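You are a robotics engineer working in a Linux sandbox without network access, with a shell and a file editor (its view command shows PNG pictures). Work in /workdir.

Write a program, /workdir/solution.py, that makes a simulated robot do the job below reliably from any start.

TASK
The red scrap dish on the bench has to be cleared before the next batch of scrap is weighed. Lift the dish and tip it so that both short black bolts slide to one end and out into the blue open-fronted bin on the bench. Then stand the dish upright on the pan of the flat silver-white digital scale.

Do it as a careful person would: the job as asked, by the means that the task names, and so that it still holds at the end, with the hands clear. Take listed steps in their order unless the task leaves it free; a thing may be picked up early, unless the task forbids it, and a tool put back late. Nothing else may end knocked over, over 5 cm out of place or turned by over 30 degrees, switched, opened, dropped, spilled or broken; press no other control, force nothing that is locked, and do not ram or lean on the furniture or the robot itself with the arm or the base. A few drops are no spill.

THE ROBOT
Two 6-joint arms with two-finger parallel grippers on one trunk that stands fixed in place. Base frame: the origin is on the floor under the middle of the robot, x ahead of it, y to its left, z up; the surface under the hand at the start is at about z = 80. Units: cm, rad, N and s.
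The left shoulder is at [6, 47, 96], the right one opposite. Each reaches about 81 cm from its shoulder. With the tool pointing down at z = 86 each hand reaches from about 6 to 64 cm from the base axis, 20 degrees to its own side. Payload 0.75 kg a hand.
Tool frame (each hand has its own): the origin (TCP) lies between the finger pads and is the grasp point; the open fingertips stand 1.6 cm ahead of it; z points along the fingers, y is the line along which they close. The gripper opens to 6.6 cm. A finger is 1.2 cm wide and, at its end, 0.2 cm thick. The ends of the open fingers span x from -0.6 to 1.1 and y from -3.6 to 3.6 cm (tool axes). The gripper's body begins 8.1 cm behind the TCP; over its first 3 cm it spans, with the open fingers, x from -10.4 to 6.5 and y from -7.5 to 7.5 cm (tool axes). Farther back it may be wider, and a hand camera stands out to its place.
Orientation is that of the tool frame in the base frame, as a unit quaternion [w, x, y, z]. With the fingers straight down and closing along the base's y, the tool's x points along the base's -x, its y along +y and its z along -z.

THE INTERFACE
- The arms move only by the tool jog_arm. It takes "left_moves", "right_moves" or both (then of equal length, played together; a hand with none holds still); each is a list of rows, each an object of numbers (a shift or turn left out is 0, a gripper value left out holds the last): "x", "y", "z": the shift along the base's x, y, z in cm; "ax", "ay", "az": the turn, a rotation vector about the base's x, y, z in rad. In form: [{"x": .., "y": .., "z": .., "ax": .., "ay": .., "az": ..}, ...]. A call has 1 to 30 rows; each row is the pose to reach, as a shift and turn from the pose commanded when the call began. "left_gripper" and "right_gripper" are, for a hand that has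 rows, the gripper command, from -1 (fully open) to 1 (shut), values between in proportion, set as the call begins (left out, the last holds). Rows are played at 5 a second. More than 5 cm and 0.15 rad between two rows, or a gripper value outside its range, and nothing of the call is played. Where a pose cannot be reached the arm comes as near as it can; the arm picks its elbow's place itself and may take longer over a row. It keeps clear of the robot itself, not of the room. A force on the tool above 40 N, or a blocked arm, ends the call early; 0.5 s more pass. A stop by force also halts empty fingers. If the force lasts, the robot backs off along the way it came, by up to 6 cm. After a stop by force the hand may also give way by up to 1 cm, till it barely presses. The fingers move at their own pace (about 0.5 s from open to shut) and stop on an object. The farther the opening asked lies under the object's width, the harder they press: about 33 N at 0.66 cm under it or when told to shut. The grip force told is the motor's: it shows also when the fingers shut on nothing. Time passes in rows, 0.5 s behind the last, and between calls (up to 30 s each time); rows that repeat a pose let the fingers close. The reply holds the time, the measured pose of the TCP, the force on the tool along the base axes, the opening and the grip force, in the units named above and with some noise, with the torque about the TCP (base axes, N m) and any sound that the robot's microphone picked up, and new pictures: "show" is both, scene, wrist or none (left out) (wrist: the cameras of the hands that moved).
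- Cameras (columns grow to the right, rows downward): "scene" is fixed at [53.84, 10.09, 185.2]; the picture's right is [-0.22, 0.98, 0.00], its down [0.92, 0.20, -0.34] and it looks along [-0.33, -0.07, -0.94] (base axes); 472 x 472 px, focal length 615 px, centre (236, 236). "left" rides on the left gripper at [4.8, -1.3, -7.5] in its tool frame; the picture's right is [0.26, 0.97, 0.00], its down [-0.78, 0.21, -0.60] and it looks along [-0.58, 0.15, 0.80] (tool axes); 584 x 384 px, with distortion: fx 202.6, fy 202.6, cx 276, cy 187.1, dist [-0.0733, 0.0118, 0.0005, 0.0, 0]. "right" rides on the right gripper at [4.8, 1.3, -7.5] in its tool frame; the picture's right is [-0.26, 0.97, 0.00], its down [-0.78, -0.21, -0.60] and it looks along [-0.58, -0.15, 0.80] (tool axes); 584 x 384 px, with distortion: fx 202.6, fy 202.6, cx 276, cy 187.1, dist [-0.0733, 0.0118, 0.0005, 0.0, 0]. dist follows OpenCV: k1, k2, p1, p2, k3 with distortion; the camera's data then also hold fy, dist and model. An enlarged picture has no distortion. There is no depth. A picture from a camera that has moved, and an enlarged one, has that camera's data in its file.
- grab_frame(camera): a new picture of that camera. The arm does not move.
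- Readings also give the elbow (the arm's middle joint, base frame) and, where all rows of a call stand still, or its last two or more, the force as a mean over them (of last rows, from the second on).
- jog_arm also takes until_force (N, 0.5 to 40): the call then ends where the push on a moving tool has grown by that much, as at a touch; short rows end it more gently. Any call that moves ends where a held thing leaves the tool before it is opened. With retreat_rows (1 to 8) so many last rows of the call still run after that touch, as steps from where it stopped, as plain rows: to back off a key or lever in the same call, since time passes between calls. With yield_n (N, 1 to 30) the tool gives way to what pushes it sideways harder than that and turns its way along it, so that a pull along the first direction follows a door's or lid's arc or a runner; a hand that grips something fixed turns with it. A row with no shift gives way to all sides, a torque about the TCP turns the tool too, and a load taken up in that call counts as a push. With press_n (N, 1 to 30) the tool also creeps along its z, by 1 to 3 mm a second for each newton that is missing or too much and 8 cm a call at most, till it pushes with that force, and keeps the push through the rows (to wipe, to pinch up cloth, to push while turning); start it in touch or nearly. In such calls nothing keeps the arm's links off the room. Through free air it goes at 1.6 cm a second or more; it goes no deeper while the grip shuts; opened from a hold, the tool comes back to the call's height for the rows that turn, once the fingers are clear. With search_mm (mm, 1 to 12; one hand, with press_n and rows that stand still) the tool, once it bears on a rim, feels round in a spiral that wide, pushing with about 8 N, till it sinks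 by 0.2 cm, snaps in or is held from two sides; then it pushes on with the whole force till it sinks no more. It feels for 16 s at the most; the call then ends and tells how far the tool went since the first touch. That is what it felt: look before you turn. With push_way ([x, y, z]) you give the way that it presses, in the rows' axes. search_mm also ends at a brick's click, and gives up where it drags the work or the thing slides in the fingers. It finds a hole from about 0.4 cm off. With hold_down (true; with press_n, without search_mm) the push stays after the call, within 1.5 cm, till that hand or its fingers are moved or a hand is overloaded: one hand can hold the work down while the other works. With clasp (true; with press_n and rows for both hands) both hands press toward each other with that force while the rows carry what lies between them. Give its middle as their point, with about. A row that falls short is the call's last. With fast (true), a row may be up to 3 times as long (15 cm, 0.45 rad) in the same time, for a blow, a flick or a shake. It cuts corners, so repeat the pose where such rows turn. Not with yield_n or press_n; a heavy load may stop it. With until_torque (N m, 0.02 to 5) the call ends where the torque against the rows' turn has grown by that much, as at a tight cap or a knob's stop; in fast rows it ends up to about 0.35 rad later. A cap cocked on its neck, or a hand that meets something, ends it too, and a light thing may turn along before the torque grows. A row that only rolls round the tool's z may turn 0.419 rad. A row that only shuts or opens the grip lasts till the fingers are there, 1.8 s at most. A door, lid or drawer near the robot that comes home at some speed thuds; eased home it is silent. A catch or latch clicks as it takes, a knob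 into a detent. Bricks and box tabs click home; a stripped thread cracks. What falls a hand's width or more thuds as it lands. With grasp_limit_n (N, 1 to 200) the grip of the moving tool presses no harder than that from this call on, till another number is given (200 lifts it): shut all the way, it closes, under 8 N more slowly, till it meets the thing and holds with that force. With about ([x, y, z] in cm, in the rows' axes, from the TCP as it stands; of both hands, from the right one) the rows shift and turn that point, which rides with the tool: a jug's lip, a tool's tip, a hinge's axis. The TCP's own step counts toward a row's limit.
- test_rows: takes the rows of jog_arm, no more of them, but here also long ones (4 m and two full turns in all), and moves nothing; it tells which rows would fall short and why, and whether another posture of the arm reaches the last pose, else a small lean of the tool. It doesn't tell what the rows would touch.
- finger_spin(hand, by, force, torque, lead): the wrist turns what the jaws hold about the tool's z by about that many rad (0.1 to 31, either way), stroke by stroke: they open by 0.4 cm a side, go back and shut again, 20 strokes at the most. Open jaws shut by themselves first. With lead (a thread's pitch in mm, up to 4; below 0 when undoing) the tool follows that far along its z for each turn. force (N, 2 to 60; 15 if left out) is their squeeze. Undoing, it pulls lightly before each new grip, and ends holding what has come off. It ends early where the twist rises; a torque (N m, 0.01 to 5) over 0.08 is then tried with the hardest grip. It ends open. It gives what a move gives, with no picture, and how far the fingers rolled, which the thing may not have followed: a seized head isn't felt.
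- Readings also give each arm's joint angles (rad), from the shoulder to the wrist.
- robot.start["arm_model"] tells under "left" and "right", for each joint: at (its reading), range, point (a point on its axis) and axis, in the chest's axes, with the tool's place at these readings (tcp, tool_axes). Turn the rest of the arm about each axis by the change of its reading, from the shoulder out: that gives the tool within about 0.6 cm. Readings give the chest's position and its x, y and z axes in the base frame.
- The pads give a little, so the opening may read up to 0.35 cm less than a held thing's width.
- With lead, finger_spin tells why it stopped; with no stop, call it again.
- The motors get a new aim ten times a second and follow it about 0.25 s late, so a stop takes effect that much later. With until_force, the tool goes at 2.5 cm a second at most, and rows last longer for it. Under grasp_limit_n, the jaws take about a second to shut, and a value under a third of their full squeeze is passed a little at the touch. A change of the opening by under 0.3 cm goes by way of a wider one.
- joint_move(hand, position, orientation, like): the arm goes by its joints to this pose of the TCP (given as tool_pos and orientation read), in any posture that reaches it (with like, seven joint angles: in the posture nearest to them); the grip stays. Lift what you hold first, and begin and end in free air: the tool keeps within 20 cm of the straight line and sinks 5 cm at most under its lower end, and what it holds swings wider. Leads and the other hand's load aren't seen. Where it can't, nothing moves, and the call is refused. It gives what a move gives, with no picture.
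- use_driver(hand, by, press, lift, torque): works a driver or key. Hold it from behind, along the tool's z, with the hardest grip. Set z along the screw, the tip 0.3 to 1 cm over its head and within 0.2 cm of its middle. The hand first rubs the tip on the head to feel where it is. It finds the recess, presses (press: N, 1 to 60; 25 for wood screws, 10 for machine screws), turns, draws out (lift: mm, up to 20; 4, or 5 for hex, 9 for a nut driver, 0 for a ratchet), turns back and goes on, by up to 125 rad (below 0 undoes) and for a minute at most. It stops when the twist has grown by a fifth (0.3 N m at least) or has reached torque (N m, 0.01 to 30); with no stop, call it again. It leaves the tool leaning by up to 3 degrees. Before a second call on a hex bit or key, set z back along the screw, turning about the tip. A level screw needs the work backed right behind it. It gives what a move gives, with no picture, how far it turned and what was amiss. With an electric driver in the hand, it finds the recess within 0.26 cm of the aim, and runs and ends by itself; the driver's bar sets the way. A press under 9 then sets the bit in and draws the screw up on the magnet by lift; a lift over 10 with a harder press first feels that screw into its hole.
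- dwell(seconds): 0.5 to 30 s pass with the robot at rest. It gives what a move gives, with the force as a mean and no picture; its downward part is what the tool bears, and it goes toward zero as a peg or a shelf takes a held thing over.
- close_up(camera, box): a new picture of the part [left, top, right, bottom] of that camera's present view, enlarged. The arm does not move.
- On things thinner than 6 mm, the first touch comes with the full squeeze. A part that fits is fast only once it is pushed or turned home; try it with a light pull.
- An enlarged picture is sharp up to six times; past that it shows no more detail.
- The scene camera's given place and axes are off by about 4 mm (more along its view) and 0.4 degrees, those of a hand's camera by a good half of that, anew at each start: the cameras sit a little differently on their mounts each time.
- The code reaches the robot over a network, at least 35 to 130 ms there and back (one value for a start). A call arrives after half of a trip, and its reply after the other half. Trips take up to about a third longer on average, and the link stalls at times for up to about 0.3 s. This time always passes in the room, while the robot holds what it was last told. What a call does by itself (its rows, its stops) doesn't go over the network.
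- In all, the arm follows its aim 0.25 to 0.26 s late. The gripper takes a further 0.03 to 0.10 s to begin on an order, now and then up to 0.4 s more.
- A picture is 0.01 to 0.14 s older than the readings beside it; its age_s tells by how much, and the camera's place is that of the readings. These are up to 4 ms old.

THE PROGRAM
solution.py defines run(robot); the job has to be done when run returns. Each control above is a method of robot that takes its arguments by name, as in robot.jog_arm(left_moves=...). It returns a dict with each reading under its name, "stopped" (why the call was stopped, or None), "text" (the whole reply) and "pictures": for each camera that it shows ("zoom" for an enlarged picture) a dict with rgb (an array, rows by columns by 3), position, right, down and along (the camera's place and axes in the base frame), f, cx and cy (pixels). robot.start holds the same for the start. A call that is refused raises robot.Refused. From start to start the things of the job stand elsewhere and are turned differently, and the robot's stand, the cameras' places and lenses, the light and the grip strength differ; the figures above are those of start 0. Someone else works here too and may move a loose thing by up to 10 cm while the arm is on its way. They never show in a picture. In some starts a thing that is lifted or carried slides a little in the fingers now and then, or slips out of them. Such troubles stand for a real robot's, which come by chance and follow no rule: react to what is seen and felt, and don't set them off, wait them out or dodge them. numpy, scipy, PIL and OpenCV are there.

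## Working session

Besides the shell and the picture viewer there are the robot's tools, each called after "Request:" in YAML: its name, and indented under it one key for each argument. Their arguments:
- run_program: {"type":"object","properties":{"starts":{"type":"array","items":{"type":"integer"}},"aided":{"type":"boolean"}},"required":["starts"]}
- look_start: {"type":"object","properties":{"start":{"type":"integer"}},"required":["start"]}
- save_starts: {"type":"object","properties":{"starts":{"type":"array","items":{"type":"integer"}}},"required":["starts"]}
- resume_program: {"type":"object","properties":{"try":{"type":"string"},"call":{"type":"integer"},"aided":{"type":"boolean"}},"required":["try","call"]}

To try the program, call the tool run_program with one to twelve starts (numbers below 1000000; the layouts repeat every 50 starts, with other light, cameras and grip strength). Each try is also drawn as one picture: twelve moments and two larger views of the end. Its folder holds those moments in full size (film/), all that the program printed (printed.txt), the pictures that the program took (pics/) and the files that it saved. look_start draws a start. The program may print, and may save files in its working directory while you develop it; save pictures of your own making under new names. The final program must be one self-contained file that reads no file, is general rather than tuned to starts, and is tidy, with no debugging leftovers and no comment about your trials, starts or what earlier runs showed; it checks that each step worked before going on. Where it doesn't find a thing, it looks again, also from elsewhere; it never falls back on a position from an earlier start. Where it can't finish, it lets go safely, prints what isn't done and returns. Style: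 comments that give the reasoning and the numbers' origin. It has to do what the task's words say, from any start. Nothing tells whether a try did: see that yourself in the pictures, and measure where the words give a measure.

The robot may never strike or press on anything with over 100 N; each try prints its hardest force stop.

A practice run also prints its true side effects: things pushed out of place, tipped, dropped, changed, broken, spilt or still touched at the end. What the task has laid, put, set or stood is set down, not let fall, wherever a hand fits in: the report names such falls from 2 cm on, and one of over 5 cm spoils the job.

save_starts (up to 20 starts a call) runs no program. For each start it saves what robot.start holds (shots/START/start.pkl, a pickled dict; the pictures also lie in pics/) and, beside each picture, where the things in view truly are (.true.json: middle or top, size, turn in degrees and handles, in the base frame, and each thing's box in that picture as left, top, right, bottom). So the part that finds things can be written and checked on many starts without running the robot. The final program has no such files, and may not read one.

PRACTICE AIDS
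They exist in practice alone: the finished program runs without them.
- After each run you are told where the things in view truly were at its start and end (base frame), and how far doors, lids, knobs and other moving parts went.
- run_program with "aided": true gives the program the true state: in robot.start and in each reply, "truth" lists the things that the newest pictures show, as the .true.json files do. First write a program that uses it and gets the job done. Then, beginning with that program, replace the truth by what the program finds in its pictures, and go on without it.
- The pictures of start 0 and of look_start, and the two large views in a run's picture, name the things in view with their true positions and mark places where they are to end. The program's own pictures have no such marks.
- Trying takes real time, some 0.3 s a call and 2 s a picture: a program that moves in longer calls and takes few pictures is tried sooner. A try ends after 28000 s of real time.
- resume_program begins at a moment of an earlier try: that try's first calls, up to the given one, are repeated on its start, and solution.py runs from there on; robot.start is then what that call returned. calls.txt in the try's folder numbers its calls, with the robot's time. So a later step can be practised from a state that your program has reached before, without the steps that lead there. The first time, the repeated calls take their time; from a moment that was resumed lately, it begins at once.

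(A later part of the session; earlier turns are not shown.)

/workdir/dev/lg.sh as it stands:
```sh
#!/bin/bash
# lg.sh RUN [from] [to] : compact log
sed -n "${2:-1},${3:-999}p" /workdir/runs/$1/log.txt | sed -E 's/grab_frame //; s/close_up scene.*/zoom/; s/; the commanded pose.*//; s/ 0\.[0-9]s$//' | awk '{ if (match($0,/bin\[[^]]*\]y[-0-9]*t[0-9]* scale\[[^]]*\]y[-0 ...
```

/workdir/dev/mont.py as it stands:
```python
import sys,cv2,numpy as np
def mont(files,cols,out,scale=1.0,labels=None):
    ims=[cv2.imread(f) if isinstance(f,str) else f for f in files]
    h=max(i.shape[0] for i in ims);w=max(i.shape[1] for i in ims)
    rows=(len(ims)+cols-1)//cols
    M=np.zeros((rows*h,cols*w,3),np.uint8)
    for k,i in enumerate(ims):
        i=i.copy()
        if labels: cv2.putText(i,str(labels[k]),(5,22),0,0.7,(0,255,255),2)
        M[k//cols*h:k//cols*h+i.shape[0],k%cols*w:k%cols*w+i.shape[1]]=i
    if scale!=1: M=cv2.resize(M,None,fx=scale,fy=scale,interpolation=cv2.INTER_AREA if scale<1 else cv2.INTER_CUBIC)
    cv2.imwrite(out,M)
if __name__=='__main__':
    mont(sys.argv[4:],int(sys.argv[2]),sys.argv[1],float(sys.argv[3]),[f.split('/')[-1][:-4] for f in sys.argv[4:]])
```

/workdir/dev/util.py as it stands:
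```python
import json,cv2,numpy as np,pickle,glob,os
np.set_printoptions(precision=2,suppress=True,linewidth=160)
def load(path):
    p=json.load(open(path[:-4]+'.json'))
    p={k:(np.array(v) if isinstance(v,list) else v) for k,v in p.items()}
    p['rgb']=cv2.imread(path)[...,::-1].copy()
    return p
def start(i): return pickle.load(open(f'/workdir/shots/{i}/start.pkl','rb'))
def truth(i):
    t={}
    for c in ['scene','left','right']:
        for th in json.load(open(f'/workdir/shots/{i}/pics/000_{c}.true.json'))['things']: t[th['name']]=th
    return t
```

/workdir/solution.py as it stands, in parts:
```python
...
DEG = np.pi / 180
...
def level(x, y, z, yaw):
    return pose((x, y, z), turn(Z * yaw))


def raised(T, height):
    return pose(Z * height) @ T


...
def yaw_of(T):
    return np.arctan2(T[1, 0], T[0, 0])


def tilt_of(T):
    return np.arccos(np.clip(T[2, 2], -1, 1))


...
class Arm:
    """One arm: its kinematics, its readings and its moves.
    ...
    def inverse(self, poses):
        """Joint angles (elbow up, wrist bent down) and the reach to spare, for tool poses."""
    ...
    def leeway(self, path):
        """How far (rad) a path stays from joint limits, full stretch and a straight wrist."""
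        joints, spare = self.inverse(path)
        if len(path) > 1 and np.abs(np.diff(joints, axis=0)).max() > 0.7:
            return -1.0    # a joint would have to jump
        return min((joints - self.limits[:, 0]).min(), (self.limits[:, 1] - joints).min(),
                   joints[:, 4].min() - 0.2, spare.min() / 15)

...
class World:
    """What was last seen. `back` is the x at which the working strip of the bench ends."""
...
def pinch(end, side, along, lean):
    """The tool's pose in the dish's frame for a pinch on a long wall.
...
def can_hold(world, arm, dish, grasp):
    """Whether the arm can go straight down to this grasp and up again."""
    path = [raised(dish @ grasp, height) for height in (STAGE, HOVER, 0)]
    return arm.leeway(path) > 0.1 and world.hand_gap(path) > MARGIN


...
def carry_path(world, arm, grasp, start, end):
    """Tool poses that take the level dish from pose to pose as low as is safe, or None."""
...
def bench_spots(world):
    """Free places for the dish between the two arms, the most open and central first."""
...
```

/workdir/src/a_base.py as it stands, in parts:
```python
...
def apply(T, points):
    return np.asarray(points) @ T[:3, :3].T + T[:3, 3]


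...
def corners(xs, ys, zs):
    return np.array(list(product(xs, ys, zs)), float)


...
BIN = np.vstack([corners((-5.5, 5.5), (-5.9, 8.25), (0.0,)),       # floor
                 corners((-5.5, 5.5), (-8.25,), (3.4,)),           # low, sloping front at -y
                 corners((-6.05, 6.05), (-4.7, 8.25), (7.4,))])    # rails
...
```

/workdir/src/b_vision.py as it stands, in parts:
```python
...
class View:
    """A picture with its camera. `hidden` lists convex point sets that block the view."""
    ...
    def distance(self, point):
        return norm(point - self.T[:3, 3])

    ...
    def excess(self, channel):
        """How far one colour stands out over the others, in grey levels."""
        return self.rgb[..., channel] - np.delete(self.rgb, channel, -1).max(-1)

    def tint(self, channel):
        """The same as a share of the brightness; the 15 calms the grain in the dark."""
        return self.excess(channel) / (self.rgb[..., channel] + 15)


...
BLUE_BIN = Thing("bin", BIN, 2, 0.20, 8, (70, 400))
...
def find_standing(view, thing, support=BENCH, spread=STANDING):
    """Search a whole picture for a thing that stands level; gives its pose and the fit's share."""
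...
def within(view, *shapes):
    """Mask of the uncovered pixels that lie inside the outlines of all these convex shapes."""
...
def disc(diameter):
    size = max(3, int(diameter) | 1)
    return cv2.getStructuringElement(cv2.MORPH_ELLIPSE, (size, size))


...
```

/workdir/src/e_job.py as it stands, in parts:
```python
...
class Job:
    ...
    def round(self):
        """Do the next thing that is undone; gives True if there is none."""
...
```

```bash
cd /workdir && dev/lg.sh 011_start19 1 70; ls runs/011_start19 runs/011_start19/pics
```

```text
> round
 1 l 7 t 2.0 [16.94,23.72,112.75] F [5.7,-10.3,10.8] q [0.0,1.79,1.13] w 6.58 0.0  
 2 r 5 t 3.6 [17.26,-23.91,112.21] F [6.3,10.0,8.6] q [0.0,1.78,1.11] w 6.58 0.1  
 3 scene dish[35.0,0.0,81.5]y-90t0 bin[42.9,15.7,83.7]y3t0 scale[36.0,-22.0,80.9]y-90t0 b[[35.0,1.5,81.6],[35.0,-1.5,81.6]]
 = find_standing dish [34.9,0.6,80.0]y90t0 1.00
 = find_standing bin [43.0,16.4,80.0]y3t0 1.00
 = search [35.5,-21.8,80.0]y-91t0 0.91 3.5s
 4 zoom
 = bolts_in_dish [[34.7,2.1,81.6],[34.7,-0.9,81.6]]
 5 zoom
 = bolts_in_bin []
 = grasp_for_pouring [-0.0,3.8,2.6] lean -30 roll -0 twist 0 4.6s
> take left
 6 l 14 t 16.4 [30.49,1.46,90.64] F [-8.8,11.4,1.2] q [0.4,0.73,2.28] w 2.41 0.1  
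 7 left dish[35.0,0.0,81.5]y-90t0 
 = track dish [34.7,-0.0,79.6]y86t3 1.00
 8 l 3 t 18.0 [30.84,0.17,86.7] F [-9.2,14.1,3.2] q [0.46,0.65,2.17] w 2.41 0.0  
 9 left dish[35.0,0.0,81.5]y-90t0 
 = track dish [34.5,-0.3,79.5]y85t3 1.00
 10 l 2 t 19.2 [30.81,-0.54,85.82] F [3.8,-3.2,5.3] q [0.48,0.6,2.12] w 2.41 0.0  
 11 left dish[35.0,0.0,81.5]y-90t0 
 = track dish [34.5,-0.3,79.6]y85t2 1.00
 12 l 1 t 20.2 [30.36,-0.3,85.43] F [2.3,-3.7,4.9] q [0.5,0.61,2.11] w 2.41 0.0  
 13 left dish[35.0,0.0,81.5]y-90t0 
 = track dish [34.4,-0.3,79.5]y85t1 1.00
 14 l 5 t 22.1 [30.26,-0.23,82.03] F [3.8,-4.4,6.1] q [0.56,0.55,2.03] w 2.41 0.0  
 15 left dish[35.0,0.0,81.5]y-90t0 
 = track dish [34.2,-0.5,79.6]y85t3 1.00
 16 l 5 t 24.2 [30.31,-0.24,81.98] F [-1.6,1.8,4.0] q [0.56,0.54,2.04] w 0.17 33.1  
 17 l 5 t 25.8 [29.77,0.58,83.64] F [-2.9,3.1,-10.6] q [0.48,0.64,2.13] w 0.17 32.7  
 18 left dish[34.1,0.7,83.0]y-91t3  b[[34.2,2.2,83.1],[34.2,-0.8,83.1]]
 = track dish [33.4,0.4,81.1]y85t5 1.00
 = check_hold [0.1,3.6,2.6] lean -31 roll 1 twist -0
> pour left
 19 scene dish[34.2,0.7,83.0]y-91t3  b[[34.3,2.2,83.2],[34.2,-0.8,83.1]]
 = track bin [43.0,16.4,80.0]y3t0 1.00
 20 l 20 t 31.3 [42.59,25.42,97.54] F [-18.0,4.4,-4.6] q [0.52,1.46,1.26] w 0.17 33.3  
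 21 left dish[46.3,23.5,96.8]y-116t12  b[[47.2,25.3,96.0],[49.7,25.4,95.8]]
 = track dish [45.6,23.4,94.5]y61t7 0.99
 = check_hold [-0.1,3.6,3.1] lean -23 roll 2 twist -0
 22 scene dish[46.3,23.5,96.8]y-116t12  b[[47.2,25.3,96.0],[49.9,25.3,95.8]]
 = track bin [43.1,16.4,80.0]y3t0 1.00
 23 l 16 t 35.7 [41.18,23.11,99.14] F [-7.9,11.1,-2.6] q [-0.62,1.61,1.98] w 0.17 32.8  
LIP tilt 62 57 true [0.1,4.1,13.9] read [0.4,3.7,14.8] aim [0.7,3.2,14.5] axis [-0.83,0.56,-0.0] bolts [[3.2,4.4,14.2],[4.4,5.3,15.8]]
 24 scene dish[44.7,23.0,97.6]y-120t58  b[[45.9,20.3,94.2],[47.0,21.2,95.8]]
 = track bin [43.1,16.4,80.0]y3t0 1.00
 = track dish [45.5,23.8,99.5]y59t57 0.96
 25 l 25 t 41.8 [39.26,18.88,97.04] F [-8.7,19.4,3.8] q [-1.3,2.09,2.19] w 0.17 33.0  ['heard: thud']
LIP tilt 117 110 true [1.2,5.1,11.4] read [0.7,3.3,12.7] aim [0.9,2.7,12.4] axis [-0.83,0.56,0.02] bolts [[1.9,-4.0,3.2],[-0.6,3.1,1.3]]
 26 l 5 t 43.5 [39.25,18.83,97.06] F [-7.6,16.1,3.5] q [-1.3,2.09,2.19] w 0.17 32.9  
LIP tilt 117 110 true [1.2,5.2,11.4] read [0.7,3.4,12.7] aim [0.9,2.8,12.4] axis [-0.83,0.56,0.02] bolts [[1.6,0.1,1.4],[-3.6,5.1,1.2]]
 27 l 8 t 45.9 [41.67,22.44,98.04] F [13.2,-16.5,0.5] q [-0.64,1.62,1.99] w 0.17 33.5  
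LIP tilt 63 55 true [0.6,3.6,12.4] read [0.9,3.2,13.6] aim [1.0,3.0,14.5] axis [-0.83,0.56,0.01] bolts [[1.6,0.1,1.4],[-3.6,5.1,1.2]]
 28 l 11 t 48.8 [42.92,25.59,97.93] F [3.4,-2.1,3.8] q [0.51,1.46,1.25] w 0.17 32.4  
 29 left dish[46.5,23.3,97.2]y-117t15 bin[42.9,15.6,83.7]y3t0 scale[36.0,-22.0,80.9]y-90t0 b[[44.5,15.8,81.4],[39.0,20.5,81.2]]
 = track dish [45.8,23.2,94.9]y61t11 1.00
 = check_hold [0.1,3.6,3.2] lean -19 roll 2 twist -0
> put_on_bench left
 = grasp_for_weighing [-1.5,-3.8,2.6] lean 30 roll 0 twist 0
 = grasp_for_weighing [-1.5,-3.8,2.6] lean 30 roll 0 twist 0
 = grasp_for_weighing [-1.5,3.8,2.6] lean 30 roll 0 twist 0
 = grasp_for_weighing [-1.5,-3.8,2.6] lean 30 roll 0 twist 0
 = grasp_for_weighing [-1.5,3.8,2.6] lean 30 roll 0 twist 0
 = grasp_for_weighing [1.5,3.8,2.6] lean -0 roll -0 twist 0
 = grasp_for_weighing [1.5,3.8,2.6] lean -10 roll -0 twist 0
 = grasp_for_weighing [-1.5,-3.8,2.6] lean 30 roll 0 twist 0
 = grasp_for_weighing [-1.5,-3.8,2.6] lean 30 roll 0 twist 0
 = grasp_for_weighing [1.5,-3.8,2.6] lean -10 roll -0 twist 0
 = grasp_for_weighing [1.5,3.8,2.6] lean -0 roll -0 twist 0
 = grasp_for_weighing [-1.5,-3.8,2.6] lean 30 roll 0 twist 0
runs/011_start19:
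calls.txt
film
film.png
jogs.pkl
log.txt
pics
printed.txt
solution.py

runs/011_start19/pics:
000_left.json
000_left.png
000_right.json
000_right.png
000_scene.json
000_scene.png
003_scene.json
003_scene.png
004_zoom.json
004_zoom.png
005_zoom.json
005_zoom.png
008_left.json
008_left.png
010_left.json
010_left.png
012_left.json
012_left.png
014_left.json
014_left.png
017_left.json
017_left.png
020_left.json
020_left.png
021_scene.json
021_scene.png
024_left.json
024_left.png
025_scene.json
025_scene.png
027_scene.json
027_scene.png
028_scene.json
028_scene.png
031_scene.json
031_scene.png
033_scene.json
033_scene.png
035_scene.json
035_scene.png
037_left.json
037_left.png
```

```bash
cd /workdir && W=230 dev/lg.sh 011_start14 | grep -v grasp_for_weighing | grep -E "LIP|!!!|^>|check_hold|bolts_in|heard|END" | head -70
```

```text
> round
 = bolts_in_dish [[40.1,6.4,81.6],[40.1,3.4,81.6]]
 = bolts_in_bin [[46.5,32.6,81.2]]
> take left
 = check_hold [1.6,-3.7,2.6] lean -31 roll -2 twist -0
> pour left
 = check_hold [1.5,-3.6,2.7] lean -31 roll -3 twist -0
LIP tilt 70 68 true [-0.4,-0.3,10.8] read [-0.6,0.7,10.7] aim [-0.7,0.7,11.0] axis [1.0,-0.08,0.01] bolts [[-0.7,-3.3,14.0],[-0.6,-2.5,11.7]]
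!!! the bin is not where it was
> round
> put_on_bench left
> lower left
 = bolts_in_dish [[40.6,3.3,81.6],[41.0,0.4,81.6]]
 = bolts_in_bin [[46.4,32.5,81.2]]
> take left
 = check_hold [1.7,-3.7,2.7] lean -31 roll -3 twist -0
> pour left
 = check_hold [1.6,-3.6,2.8] lean -33 roll -4 twist -0
LIP tilt 72 71 true [-0.6,-0.7,11.2] read [-0.7,0.4,10.9] aim [-0.8,0.4,10.9] axis [1.0,-0.09,0.01] bolts [[1.6,-3.7,13.8],[1.3,-3.2,12.1]]
!!! the bin is not where it was
> round
> put_on_bench left
> lower left
 = bolts_in_dish [[38.9,2.1,81.6],[38.9,0.7,81.6]]
 = bolts_in_bin [[46.4,32.6,81.2]]
> take left
 = check_hold [1.6,-3.7,2.7] lean -32 roll -3 twist -0
> pour left
 = check_hold [1.6,-3.6,2.7] lean -32 roll -4 twist -0
LIP tilt 70 69 true [-0.4,-0.4,11.2] read [-0.7,0.7,10.9] aim [-0.7,0.7,11.0] axis [1.0,-0.08,0.01] bolts [[-2.0,-2.4,12.0],[0.5,-2.7,11.6]]
!!! the bin is not where it was
> round
> put_on_bench left
> lower left
 = bolts_in_dish [[39.7,0.9,81.6],[42.3,0.9,81.6]]
 = bolts_in_bin [[46.4,32.5,81.2]]
> take left
 = check_hold [1.7,-3.7,2.7] lean -31 roll -3 twist -0
> pour left
 125 l 17 t 179.3 [45.31,32.87,93.31] F [-7.2,-0.5,-6.1] q [0.48,1.49,0.93] w 0.2 33.1  ['heard: thud,thud']
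 = check_hold [1.9,-3.6,3.1] lean -41 roll -3 twist -0
LIP tilt 80 79 true [-0.7,-1.9,10.5] read [-0.9,-0.8,10.2] aim [-1.0,-0.7,10.3] axis [1.0,-0.09,-0.0] bolts [[1.8,-4.3,11.7],[-6.0,3.6,-79.1]]
!!! the bin is not where it was
> round
> put_on_bench left
> lower left
 = bolts_in_dish [[38.8,-1.3,81.6]]
 = bolts_in_bin [[46.4,32.5,81.2]]
> take left
 = check_hold [1.7,-3.7,2.7] lean -31 roll -3 twist -0
> pour left
 = check_hold [1.8,-3.6,2.9] lean -39 roll -3 twist -0
LIP tilt 78 77 true [-0.7,-1.6,10.8] read [-0.9,-0.4,10.5] aim [-0.9,-0.4,10.5] axis [1.0,-0.1,0.0] bolts [[1.8,-4.0,12.0],[-6.0,3.6,-79.1]]
!!! the bin is not where it was
> round
> put_on_bench left
> lower left
 = bolts_in_dish [[38.8,-1.5,81.6]]
 = bolts_in_bin [[46.4,32.6,81.2]]
> take left
 = check_hold [1.7,-3.7,2.7] lean -31 roll -3 twist -0
> pour left
 = check_hold [1.8,-3.6,4.0] lean -31 roll -2 twist -1
LIP tilt 70 69 true [-0.8,-1.7,10.6] read [-1.0,-0.6,10.3] aim [-0.9,-0.6,10.4] axis [0.99,-0.11,-0.0] bolts [[0.5,-4.2,11.5],[-6.0,3.6,-79.1]]
!!! the bin is not where it was
> round
> put_on_bench left
> lower left
 = bolts_in_dish []
 = bolts_in_bin [[46.4,32.5,81.2]]
```

```bash
cd /workdir && grep -h "check_hold" runs/01[01]_start*/log.txt | wc -l; for r in runs/009* runs/010* runs/011*; do echo "$r $(grep check_hold $r/log.txt | sed -E 's/.*check_hold \[([^]]*)\] lean ([-0-9]*).*/(\1|\2)/; s/ //g' | head -8 | tr '\n' ' ')"; done
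```

```text
109
runs/009_start0 (0.1,3.6,2.7|29) (0.2,3.7,2.4|28) (0.1,3.7,2.4|28) (-1.6,3.9,2.3|31) (-1.6,3.9,2.4|31) 
runs/009_start1 (2.1,2.5,1.4|-46) (1.8,3.1,2.2|-37) (1.8,3.0,2.2|-37) (-1.7,3.8,2.4|31) (-1.9,3.4,1.9|37) 
runs/010_start2 (0.3,-3.4,2.2|-29) (0.2,-3.5,2.2|-29) (0.3,-3.5,2.2|-29) (-1.6,4.0,2.3|31) (-1.5,4.1,2.3|31) 
runs/010_start3 (1.9,4.1,2.2|-20) (1.9,4.1,2.1|-22) (2.1,4.1,2.3|-19) (-1.4,4.0,2.5|31) (-1.2,4.0,2.6|30) 
runs/010_start4 (0.2,3.7,2.5|-33) (0.4,3.5,2.6|-34) (0.4,3.5,2.5|-35) (-1.7,3.7,2.5|30) (-1.8,3.7,2.3|31) (-1.7,3.7,2.3|30) 
runs/010_start5 (1.8,-3.5,2.2|-30) (2.0,-3.4,2.6|-35) (2.5,-3.3,3.0|-31) (-1.6,-3.5,2.7|29) (-1.7,-3.5,2.8|30) 
runs/010_start6 (0.0,3.8,2.6|-32) (0.1,3.9,2.6|-31) (0.6,3.9,2.6|-27) (-1.6,-3.7,2.5|31) (-1.6,-3.7,2.6|31) 
runs/010_start7 (1.6,4.1,2.4|-30) (1.6,4.1,2.6|-33) (1.8,4.1,2.7|-29) (-1.4,4.3,2.3|31) (-1.4,4.3,2.4|31) (-1.5,4.4,3.1|33) 
runs/010_start8 (1.9,3.8,2.3|-31) (1.7,3.9,2.3|-31) (1.7,3.9,2.2|-31) (-1.7,3.9,2.3|32) (-1.5,4.0,2.3|31) 
runs/010_start9 (2.0,-3.8,2.3|-30) (2.2,-3.8,2.3|-31) (2.2,-3.8,2.4|-31) (-1.8,3.8,2.4|30) (-1.7,3.8,2.4|30) 
runs/011_start10 (1.5,4.1,2.4|-31) (1.6,4.0,2.8|-33) (1.8,4.0,2.9|-30) (-1.5,3.6,2.5|31) (-1.4,3.6,2.5|31) 
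runs/011_start11 (1.7,3.8,2.3|-21) (1.7,3.8,2.2|-21) (1.7,3.7,2.2|-21) (-1.5,3.7,2.5|30) (-1.4,3.7,2.5|30) 
runs/011_start12 (1.6,3.8,2.4|-30) (1.7,3.8,2.6|-36) (2.3,3.8,3.0|-32) (-1.3,3.8,2.5|29) (-1.2,3.9,2.4|28) 
runs/011_start13 (1.6,3.9,2.5|-30) (1.4,3.9,2.4|-30) (1.4,3.9,2.4|-30) (-1.7,4.0,2.3|30) (-1.6,4.0,2.3|29) 
runs/011_start14 (1.6,-3.7,2.6|-31) (1.5,-3.6,2.7|-31) (1.7,-3.7,2.7|-31) (1.6,-3.6,2.8|-33) (1.6,-3.7,2.7|-32) (1.6,-3.6,2.7|-32) (1.7,-3.7,2.7|-31) (1.9,-3.6,3.1|-41) 
runs/011_start15 (1.4,4.0,2.5|-30) (1.4,4.0,2.5|-31) (1.4,4.0,2.5|-30) (-1.8,3.8,2.4|31) (-1.6,3.8,2.3|30) 
runs/011_start16 (1.5,3.7,2.6|-31) (1.6,3.8,3.0|-36) (1.7,3.9,3.1|-33) (-1.8,3.6,2.6|35) (-1.5,3.8,2.5|32) 
runs/011_start17 (1.6,3.9,2.4|-21) (1.6,3.9,2.3|-21) (1.6,3.9,2.3|-21) (-1.6,4.1,2.2|31) (-1.5,4.2,2.2|30) 
runs/011_start18 (1.5,-3.8,2.7|-9) (1.5,-3.7,2.7|-9) (1.6,3.8,2.5|-31) (1.5,3.9,2.4|-31) (1.6,3.8,2.4|-31) (-1.4,3.9,2.5|31) (-1.3,4.0,2.4|31) 
runs/011_start19 (0.1,3.6,2.6|-31) (-0.1,3.6,3.1|-23) (0.1,3.6,3.2|-19) 
```

```bash
cd /workdir && for r in 010_start5 011_start12 011_start16 011_start10 009_start1; do echo == $r; W=200 dev/lg.sh $r | awk '/> pour/{f=1} f{print; n++} n>9{exit}'; done; echo; W=200 dev/lg.sh 011_start14 | grep -B6 -A8 "^ 125 "
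```

```text
== 010_start5
> pour left
 20 scene dish[34.3,-4.5,83.1]y-91t3 
 = track bin [38.4,25.7,80.0]y-99t0 1.00
 21 l 30 t 30.7 [34.74,17.84,92.65] F [13.4,-16.2,-0.7] q [-0.28,1.77,-0.67] w 0.19 32.3  
 22 l 1 t 31.5 [35.22,18.6,92.65] F [11.8,-15.7,-1.1] q [-0.32,1.71,-0.77] w 0.19 32.4  
 23 left dish[38.7,19.4,90.9]y85t5  b[[38.5,17.9,91.1],[38.8,20.9,91.0]]
 = track dish [38.8,19.8,89.9]y-100t4 0.98
 = check_hold [2.0,-3.4,2.6] lean -35 roll -4 twist -0
 24 scene dish[38.7,19.4,90.9]y85t5  b[[38.5,18.0,91.1],[38.8,20.9,90.9]]
 = track bin [38.4,25.7,80.0]y-99t0 1.00
== 011_start12
> pour left
 17 scene dish[34.3,5.7,83.2]y-90t3 
 = track bin [41.5,34.3,80.0]y163t0 1.00
 18 l 26 t 33.1 [40.93,41.12,93.82] F [-15.5,-2.1,-3.0] q [0.43,1.45,0.87] w 0.22 27.8  
 19 left dish[43.6,37.9,92.4]y-118t6  b[[43.2,35.1,91.6],[44.6,33.6,91.8]]
 = track dish [43.5,38.1,91.0]y61t6 1.00
 = check_hold [1.7,3.8,2.6] lean -36 roll -1 twist 1
 20 scene dish[43.6,37.9,92.4]y-118t6  b[[43.1,35.1,91.6],[44.6,33.6,91.8]]
 = track bin [41.6,34.3,80.0]y162t0 1.00
 21 l 16 t 37.4 [39.59,37.87,97.37] F [2.8,-0.7,4.7] q [-0.73,1.29,1.96] w 0.22 28.3  
== 011_start16
> pour left
 17 scene dish[34.2,0.7,83.1]y-90t3 
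 = track bin [39.9,30.3,80.0]y129t0 1.00
 18 l 24 t 31.4 [40.03,37.3,94.18] F [-15.1,-0.3,-2.8] q [0.42,1.49,0.82] w 0.17 32.8  
 19 left dish[42.3,33.7,93.0]y-130t6  b[[39.9,35.3,92.7],[41.8,29.2,92.8]]
 = track dish [42.1,33.9,90.9]y50t6 1.00
 = check_hold [1.6,3.8,3.0] lean -36 roll -1 twist 0
 20 scene dish[42.4,33.7,93.0]y-130t6  b[[39.9,35.3,92.7],[41.8,29.2,92.9]]
 = track bin [39.9,30.3,80.0]y129t0 1.00
 21 l 16 t 35.6 [37.85,34.3,97.53] F [2.7,-0.8,4.5] q [-0.73,1.25,1.92] w 0.17 33.1  
== 011_start10
> pour left
 17 scene dish[39.4,0.8,82.7]y-90t2  b[[39.4,2.3,82.9],[39.4,-0.7,82.8]]
 = track bin [41.9,25.5,80.0]y-15t0 1.00
 18 l 30 t 30.3 [46.15,20.12,92.96] F [15.8,-13.9,2.3] q [-0.37,1.9,-0.88] w 0.19 32.9  
 19 left dish[42.3,21.8,91.6]y91t4  b[[42.3,20.4,91.7],[42.3,23.4,91.7]]
 = track dish [42.0,21.6,90.3]y-89t3 1.00
 = check_hold [1.6,4.0,2.8] lean -33 roll -1 twist 0
 20 scene dish[42.3,21.9,91.6]y91t4 
 = track bin [41.8,25.6,80.0]y-15t0 1.00
 21 l 16 t 34.7 [46.16,23.71,95.48] F [18.7,-4.4,-2.3] q [0.74,1.18,-1.62] w 0.19 32.9  
== 009_start1
> pour left
 17 scene dish[34.3,0.7,83.1]y-90t2 
 = track bin [32.1,32.2,80.2]y87t0 1.00
 18 l 30 t 30.2 [32.29,22.26,92.39] F [9.4,-10.8,-1.1] w 0.22 24.2  
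 19 l 10 t 32.7 [29.6,24.04,92.31] F [6.0,-13.6,-4.0] w 0.22 23.7  
 20 left dish[27.2,27.4,91.9]y65t20  b[[23.9,25.7,90.4],[24.5,27.4,90.8]]
 = track dish [27.8,27.2,90.4]y-114t10 0.81
 = check_hold [1.8,3.1,2.2] lean -37 roll 7 twist 1
 21 scene dish[27.2,27.4,91.9]y65t20 
 = track bin [32.2,32.2,80.1]y87t0 1.00

 123 left dish[41.0,5.2,82.9]y-91t4  b[[43.4,2.3,82.3],[39.7,1.4,82.4]]
 = track dish [41.0,4.7,81.8]y90t7 1.00
 = check_hold [1.7,-3.7,2.7] lean -31 roll -3 twist -0
> pour left
 124 scene dish[41.0,5.2,82.9]y-91t4  b[[43.4,2.3,82.3],[39.7,1.5,82.4]]
 = track bin [38.9,30.7,80.0]y145t0 1.00
 125 l 17 t 179.3 [45.31,32.87,93.31] F [-7.2,-0.5,-6.1] q [0.48,1.49,0.93] w 0.2 33.1  ['heard: thud,thud']
 126 left dish[41.5,34.4,91.3]y-130t7  b[[38.3,34.7,90.6],[41.2,24.6,0.9]]
 = track dish [41.6,34.1,90.0]y50t10 1.00
 = check_hold [1.9,-3.6,3.1] lean -41 roll -3 twist -0
 127 scene dish[41.5,34.4,91.3]y-130t7  b[[38.3,34.6,90.5],[41.2,24.6,0.9]]
 = track bin [39.1,31.1,80.0]y145t0 0.99
 128 l 16 t 183.3 [43.03,29.73,97.03] F [4.5,-3.1,1.3] q [-0.74,1.23,1.88] w 0.2 33.4  
LIP tilt 80 79 true [-0.7,-1.9,10.5] read [-0.9,-0.8,10.2] aim [-1.0,-0.7,10.3] axis [1.0,-0.09,-0.0] bolts [[1.8,-4.3,11.7],[-6.0,3.6,-79.1]]
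 129 scene dish[41.6,34.0,95.2]y-133t79  b[[39.4,35.6,91.7],[41.2,24.6,0.9]]
```

```bash
cd /workdir && cat dev/t9.py | head -40; cat > dev/t16.py <<'E'
import sys; sys.path[:0]=['/workdir','/workdir/dev']
from util import *
import solution as S
from solution import *
class R: pass
r=R(); r.start=start(19)
arm=Arm(r,'left')
w=World(bin=level(43.0,16.4,80,3*DEG),scale=level(35.5,-21.8,80,-91*DEG)); w.back=46.5
J=pickle.load(open('/workdir/runs/011_start19/jogs.pkl','rb'))
tool=J[-1]['tool']; print(tool, arm.leeway([tool]))
g=pinch(-1,1,0,19*DEG); g[:3,3]=(0.1,3.6,3.2)
d=tool@inv(g); print(d[:3,3],np.degrees(yaw_of(d)),np.degrees(tilt_of(d)))
lv=level(*d[:3,3],yaw_of(d)); print('lev',arm.leeway([lv@g]),arm.inverse([lv@g]))
for s in bench_spots(w)[:12]:
    print(s[:3,3],np.degrees(yaw_of(s)),can_hold(w,arm,s,g),carry_path(w,arm,g,d,raised(s,3.7)) is not None)
E
python3 dev/t16.py; W=200 dev/lg.sh 011_start19 | grep -v grasp_for_w | tail -30
```

```text
import sys,time;sys.path.insert(0,'dev')
from util import *
exec(''.join(open(f'src/{n}.py').read() for n in ('a_base','b_vision','c_arm','d_plan')))
class Rb: pass
print(len(HAND_POINTS))
for i in range(20):
    rb=Rb();rb.start=start(i);t=truth(i);L,R=Arm(rb,'left'),Arm(rb,'right')
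    if i==0:
        for a in (L,R):
            q=a.inverse([a.tool])[0];print(q,rb.start[a.side+'_joint angles'],apart(a.forward(q)[0],a.tool),a.crank)
    g=lambda n:level(*t[n]['centre'][:2],80,t[n]['yaw']*DEG)
    w=World(g('scrap dish'),g('reject bin'),g('digital scale'),t['digital scale']['centre'][0]+11)
    t0=time.time();gs=grasps(w,L,w.dish,apply(w.dish,[[1.5,0,1.6],[-1.5,0,1.6]]));t1=time.time()
    for k,G in enumerate(gs):
        p=plan_pour(w,L,G,w.dish)
        if p: break
    else: print(i,'none',len(gs));continue
    D=p.tipping[0]@inv(G);e=pouring_end(G)
    print(i,len(gs),k,G[:3,3],'lean',round(np.degrees(np.arccos(-G[2,2]))),'psi',round(np.degrees(yaw_of(D))+(0 if e>0 else 180)),'lip',apply(p.tipping[-1]@inv(G),[5*e,0,3])[2].round(1),'lee %.2f %.2f gap %.1f'%(L.leeway(p.tipping),L.leeway(p.way_there),w.hand_gap(p.tipping)),'R',len(grasps(w,R,w.dish)),'t %.1f %.1f'%(t1-t0,time.time()-t1))
[[-0.43 -0.87 -0.25 42.92]
 [-0.75  0.5  -0.43 25.59]
 [ 0.5   0.   -0.87 97.93]
 [ 0.    0.    0.    1.  ]] 0.7358562168600404
[45.68 23.19 94.8 ] 60.125159250580374 10.907116831694152
lev 0.7898627279991592 (array([[0.39, 0.27, 1.52, 0.33, 1.41, 1.37]]), array([12.73]))
[30.5 -2.  80. ] 90.0 True False
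[30.5 -2.  80. ] -90.00000000000001 False False
[32.5 -2.  80. ] 90.0 True False
[32.5 -2.  80. ] -90.00000000000001 False False
[30.5  0.  80. ] 119.99999999999999 False False
[30.5  0.  80. ] -59.99999999999999 False False
[34.5 -2.  80. ] -90.00000000000001 False False
[34.5 -2.  80. ] 90.0 True False
[30.5  0.  80. ] 90.0 True False
[30.5  0.  80. ] -90.00000000000001 False False
[36.5 -2.  80. ] 90.0 True False
[36.5 -2.  80. ] -90.00000000000001 False False
> put_on_bench left
!!! there is no place to stand the dish
> round
> put_on_bench left
!!! there is no place to stand the dish
> round
> put_on_bench left
!!! there is no place to stand the dish
> round
> put_on_bench left
!!! there is no place to stand the dish
> round
> put_on_bench left
!!! there is no place to stand the dish
> round
> put_on_bench left
!!! there is no place to stand the dish
> round
> put_on_bench left
!!! there is no place to stand the dish
> round
> put_on_bench left
!!! there is no place to stand the dish
> round
> put_on_bench left
!!! there is no place to stand the dish
> round
> put_on_bench left
!!! there is no place to stand the dish
END dish[46.5,23.3,97.2]y-117t15 
```

```bash
cd /workdir && fs=""; for r in runs/009_start* runs/010* runs/011*; do f=$(ls $r/pics/*_zoom.png | tail -1); fs="$fs $f"; done; python3 -c "
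import cv2,sys
print(cv2.imread('$f').shape)"; python3 dev/mont.py dev/m.png 5 0.62 $fs
```

```text
(472, 472, 3)
```

View /workdir/dev/m.png

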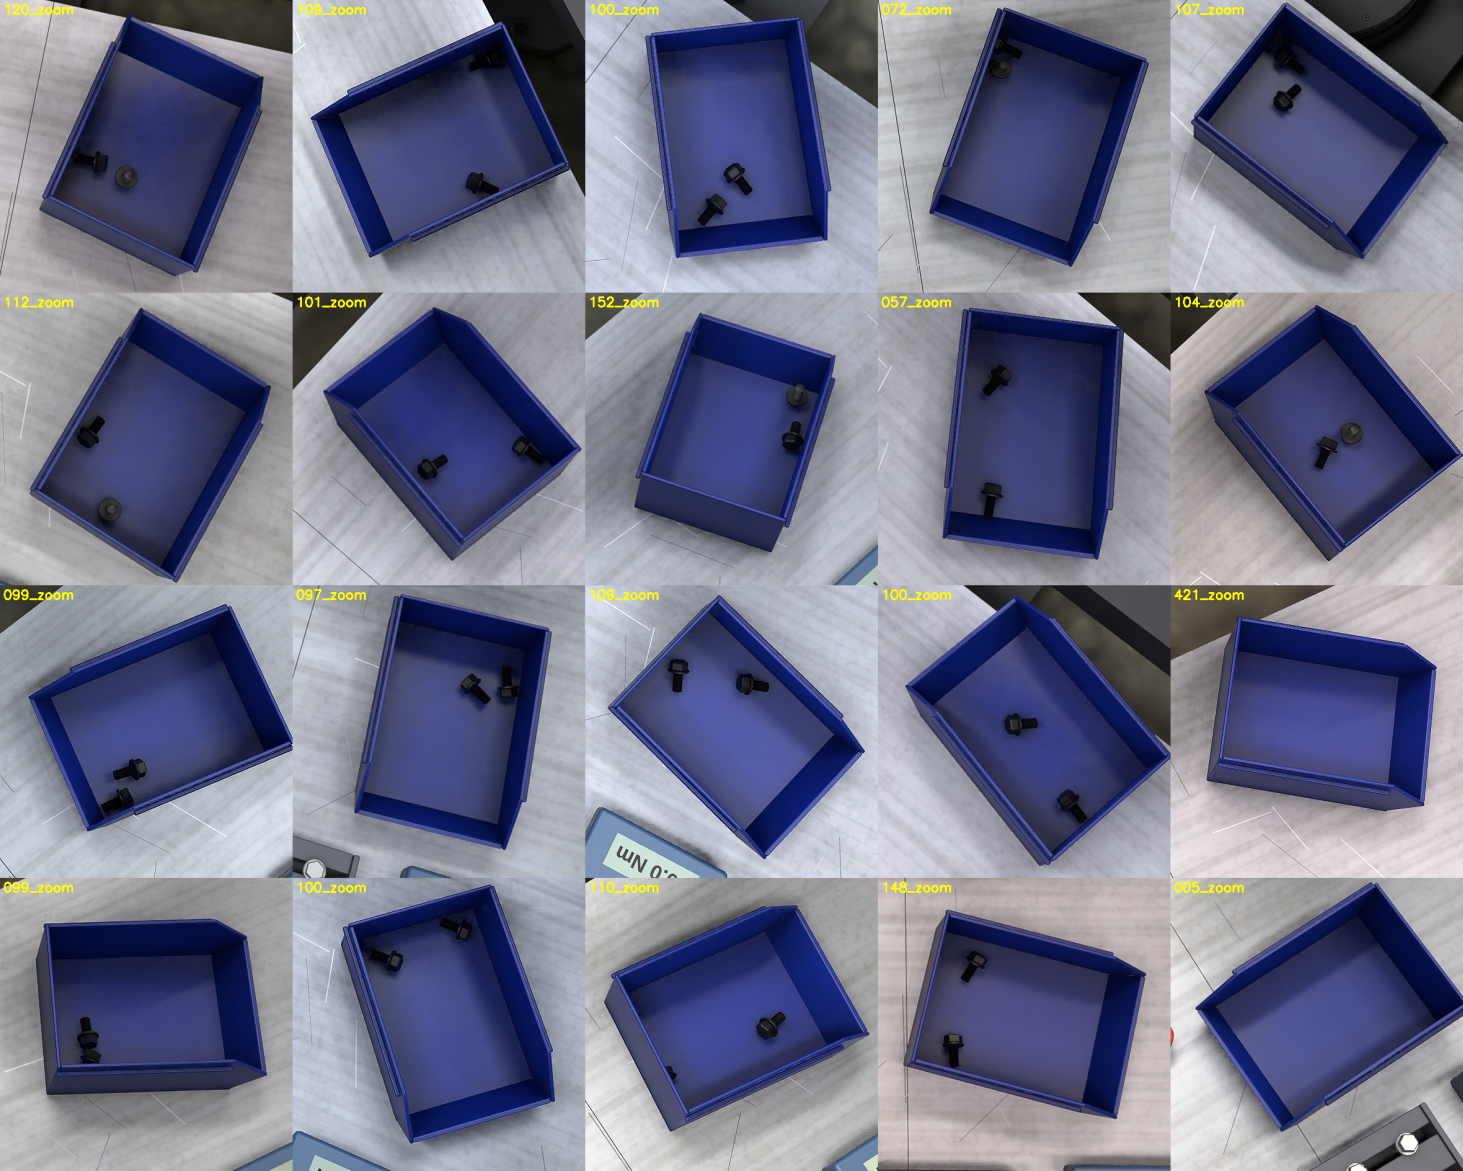

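```bash
cd /workdir && cat > dev/t17.py <<'E'
import sys,re;sys.path.insert(0,'dev')
from util import *
exec(''.join(open(f'src/{n}.py').read() for n in ('a_base','b_vision')))
tiles=[]
for r in sorted(glob.glob('runs/009_*')+glob.glob('runs/01[01]_*')):
    f=sorted(glob.glob(r+'/pics/*_zoom.png'))[-1]
    v=View(load(f))
    t=v.tint(2); e=v.excess(2)
    a=np.clip(np.dstack([t/0.4*255]*3),0,255); b=np.clip(np.dstack([e/24*255]*3),0,255)
    tiles.append(cv2.resize(np.hstack([a,b]).astype(np.uint8),None,fx=.4,fy=.4,interpolation=cv2.INTER_AREA))
cv2.imwrite('dev/m.png',np.vstack([np.hstack(tiles[i:i+4]) for i in range(0,20,4)]))
E
python3 dev/t17.py
```

```text
(no output)
```

View /workdir/dev/m.png

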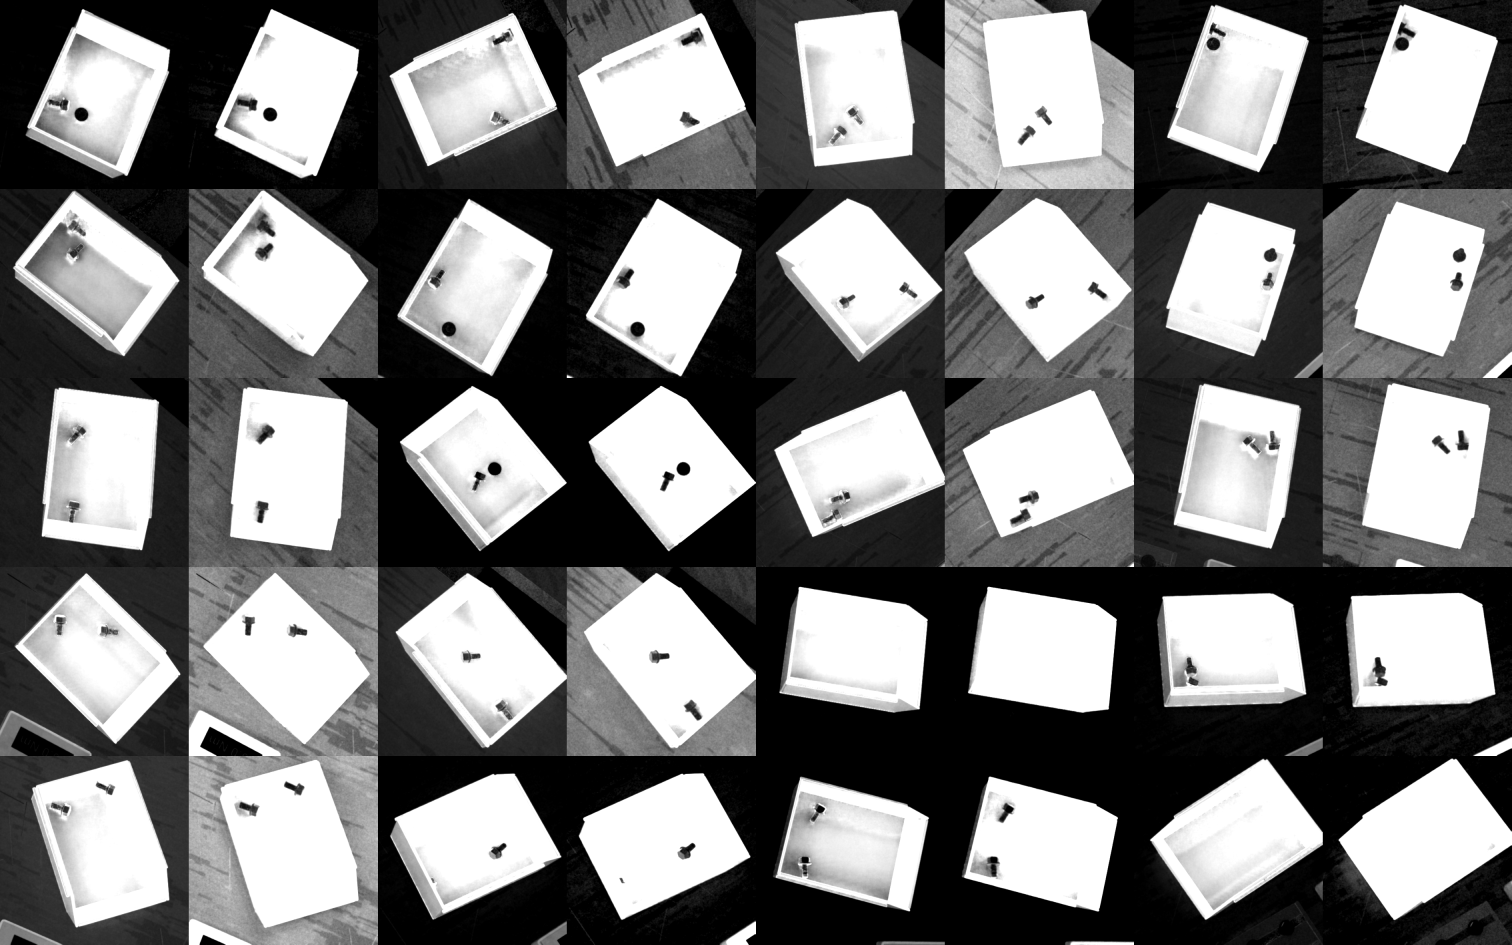

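```bash
cd /workdir && cat > dev/t17.py <<'E'
import sys,re;sys.path.insert(0,'dev')
from util import *
exec(''.join(open(f'src/{n}.py').read() for n in ('a_base','b_vision')))
for r in sorted(glob.glob('runs/009_*')+glob.glob('runs/01[01]_*')):
  zs=sorted(glob.glob(r+'/pics/*_zoom.png'))
  out=[]
  for f in (zs[1],zs[-1]):
    v=View(load(f))
    B,s=find_standing(v,BLUE_BIN)
    m=within(v,apply(B,corners((-5.2,5.2),(-7.5,7.9),(3.4,))),apply(B,BIN))
    m=within(v,apply(B,np.vstack([corners((-5.2,5.2),(-7.9,),(3.4,)),corners((-5.2,5.2),(-4.7,7.9),(7.4,))])))
    e=v.excess(2); med=np.median(e[m]); per=v.K[0,0]/v.distance(B[:3,3])
    o=[]
    for k in (0.25,0.33,0.4):
        mask=(m&(e<k*med)).astype(np.uint8)
        mask = cv2.morphologyEx(mask, cv2.MORPH_CLOSE, disc(0.3 * per))
        mask = cv2.morphologyEx(mask, cv2.MORPH_OPEN, disc(0.3 * per))
        _,_,st,_=cv2.connectedComponentsWithStats(mask)
        o.append(np.round(st[1:,4]/per**2,1).tolist())
    out.append(f"{s:.1f} med {med:.0f} {o}")
  print(r[5:],' | '.join(out))
E
python3 dev/t17.py
```

```text
009_start0 0.9 med 48 [[0.4], [0.3, 0.2, 1.3, 0.1], [0.9, 3.4, 0.5]] | 0.9 med 41 [[2.6, 2.4, 0.7], [5.6, 2.5, 0.1], [0.6, 7.8, 2.5, 0.3]]
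009_start1 0.9 med 50 [[], [0.1, 0.1], [0.5, 0.2, 0.6, 0.1, 0.9, 0.2, 0.8]] | 0.9 med 44 [[3.2, 2.1], [3.8, 0.1, 2.7], [4.6, 0.5, 0.8, 0.1, 0.7, 2.9]]
010_start2 1.0 med 66 [[], [], []] | 1.0 med 57 [[2.0, 2.2], [2.3, 2.6], [2.5, 3.0]]
010_start3 0.9 med 47 [[], [], []] | 0.9 med 43 [[1.8, 2.4], [2.1, 2.7], [5.8]]
010_start4 0.9 med 46 [[0.2], [2.5, 2.9], [10.2]] | 0.9 med 41 [[4.3, 2.1], [7.0, 2.8, 2.7], [14.1, 3.2]]
010_start5 0.9 med 49 [[], [], [0.5, 0.2]] | 0.9 med 43 [[2.7, 2.8], [3.6, 3.2], [4.1, 0.5, 4.1, 0.1]]
010_start6 1.0 med 64 [[], [], []] | 1.0 med 57 [[2.1, 2.3], [2.6, 2.6], [3.2, 2.8]]
010_start7 0.9 med 66 [[], [], []] | 0.9 med 59 [[2.2, 2.5], [2.4, 2.7], [2.5, 2.9]]
010_start8 1.0 med 51 [[], [], []] | 0.9 med 44 [[2.7, 2.3], [3.3, 2.7], [4.1, 3.1]]
010_start9 1.0 med 54 [[], [], []] | 0.9 med 45 [[2.3, 2.1], [2.4, 2.3], [2.5, 2.4]]
011_start10 0.9 med 57 [[], [], []] | 0.9 med 50 [[2.3, 2.5], [2.7, 3.1], [3.0, 3.6]]
011_start11 0.9 med 55 [[], [], []] | 0.9 med 48 [[2.3, 2.1], [2.7, 2.3], [3.0, 2.6]]
011_start12 1.0 med 66 [[], [], []] | 1.0 med 58 [[2.2, 2.2], [2.5, 2.5], [2.9, 3.1]]
011_start13 0.9 med 64 [[], [0.2], [0.0, 1.4]] | 1.0 med 56 [[2.2, 2.7], [2.7, 3.1, 0.3], [2.9, 3.6, 1.6]]
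011_start14 0.8 med 70 [[], [], []] | 0.8 med 64 [[], [], []]
011_start15 0.8 med 55 [[], [], []] | 0.8 med 49 [[3.8], [4.5], [6.2]]
011_start16 0.9 med 62 [[], [], []] | 0.9 med 55 [[2.2, 2.3], [2.5, 3.7], [2.7, 4.8]]
011_start17 0.9 med 76 [[], [], [0.7]] | 0.9 med 65 [[2.6, 0.1], [2.8, 0.2], [3.0, 0.2, 0.6]]
011_start18 0.7 med 49 [[], [], [0.1, 0.7]] | 0.7 med 45 [[2.1, 2.7], [2.4, 5.1], [3.0, 7.1]]
011_start19 0.9 med 51 [[], [], []] | 0.9 med 51 [[], [], []]
```

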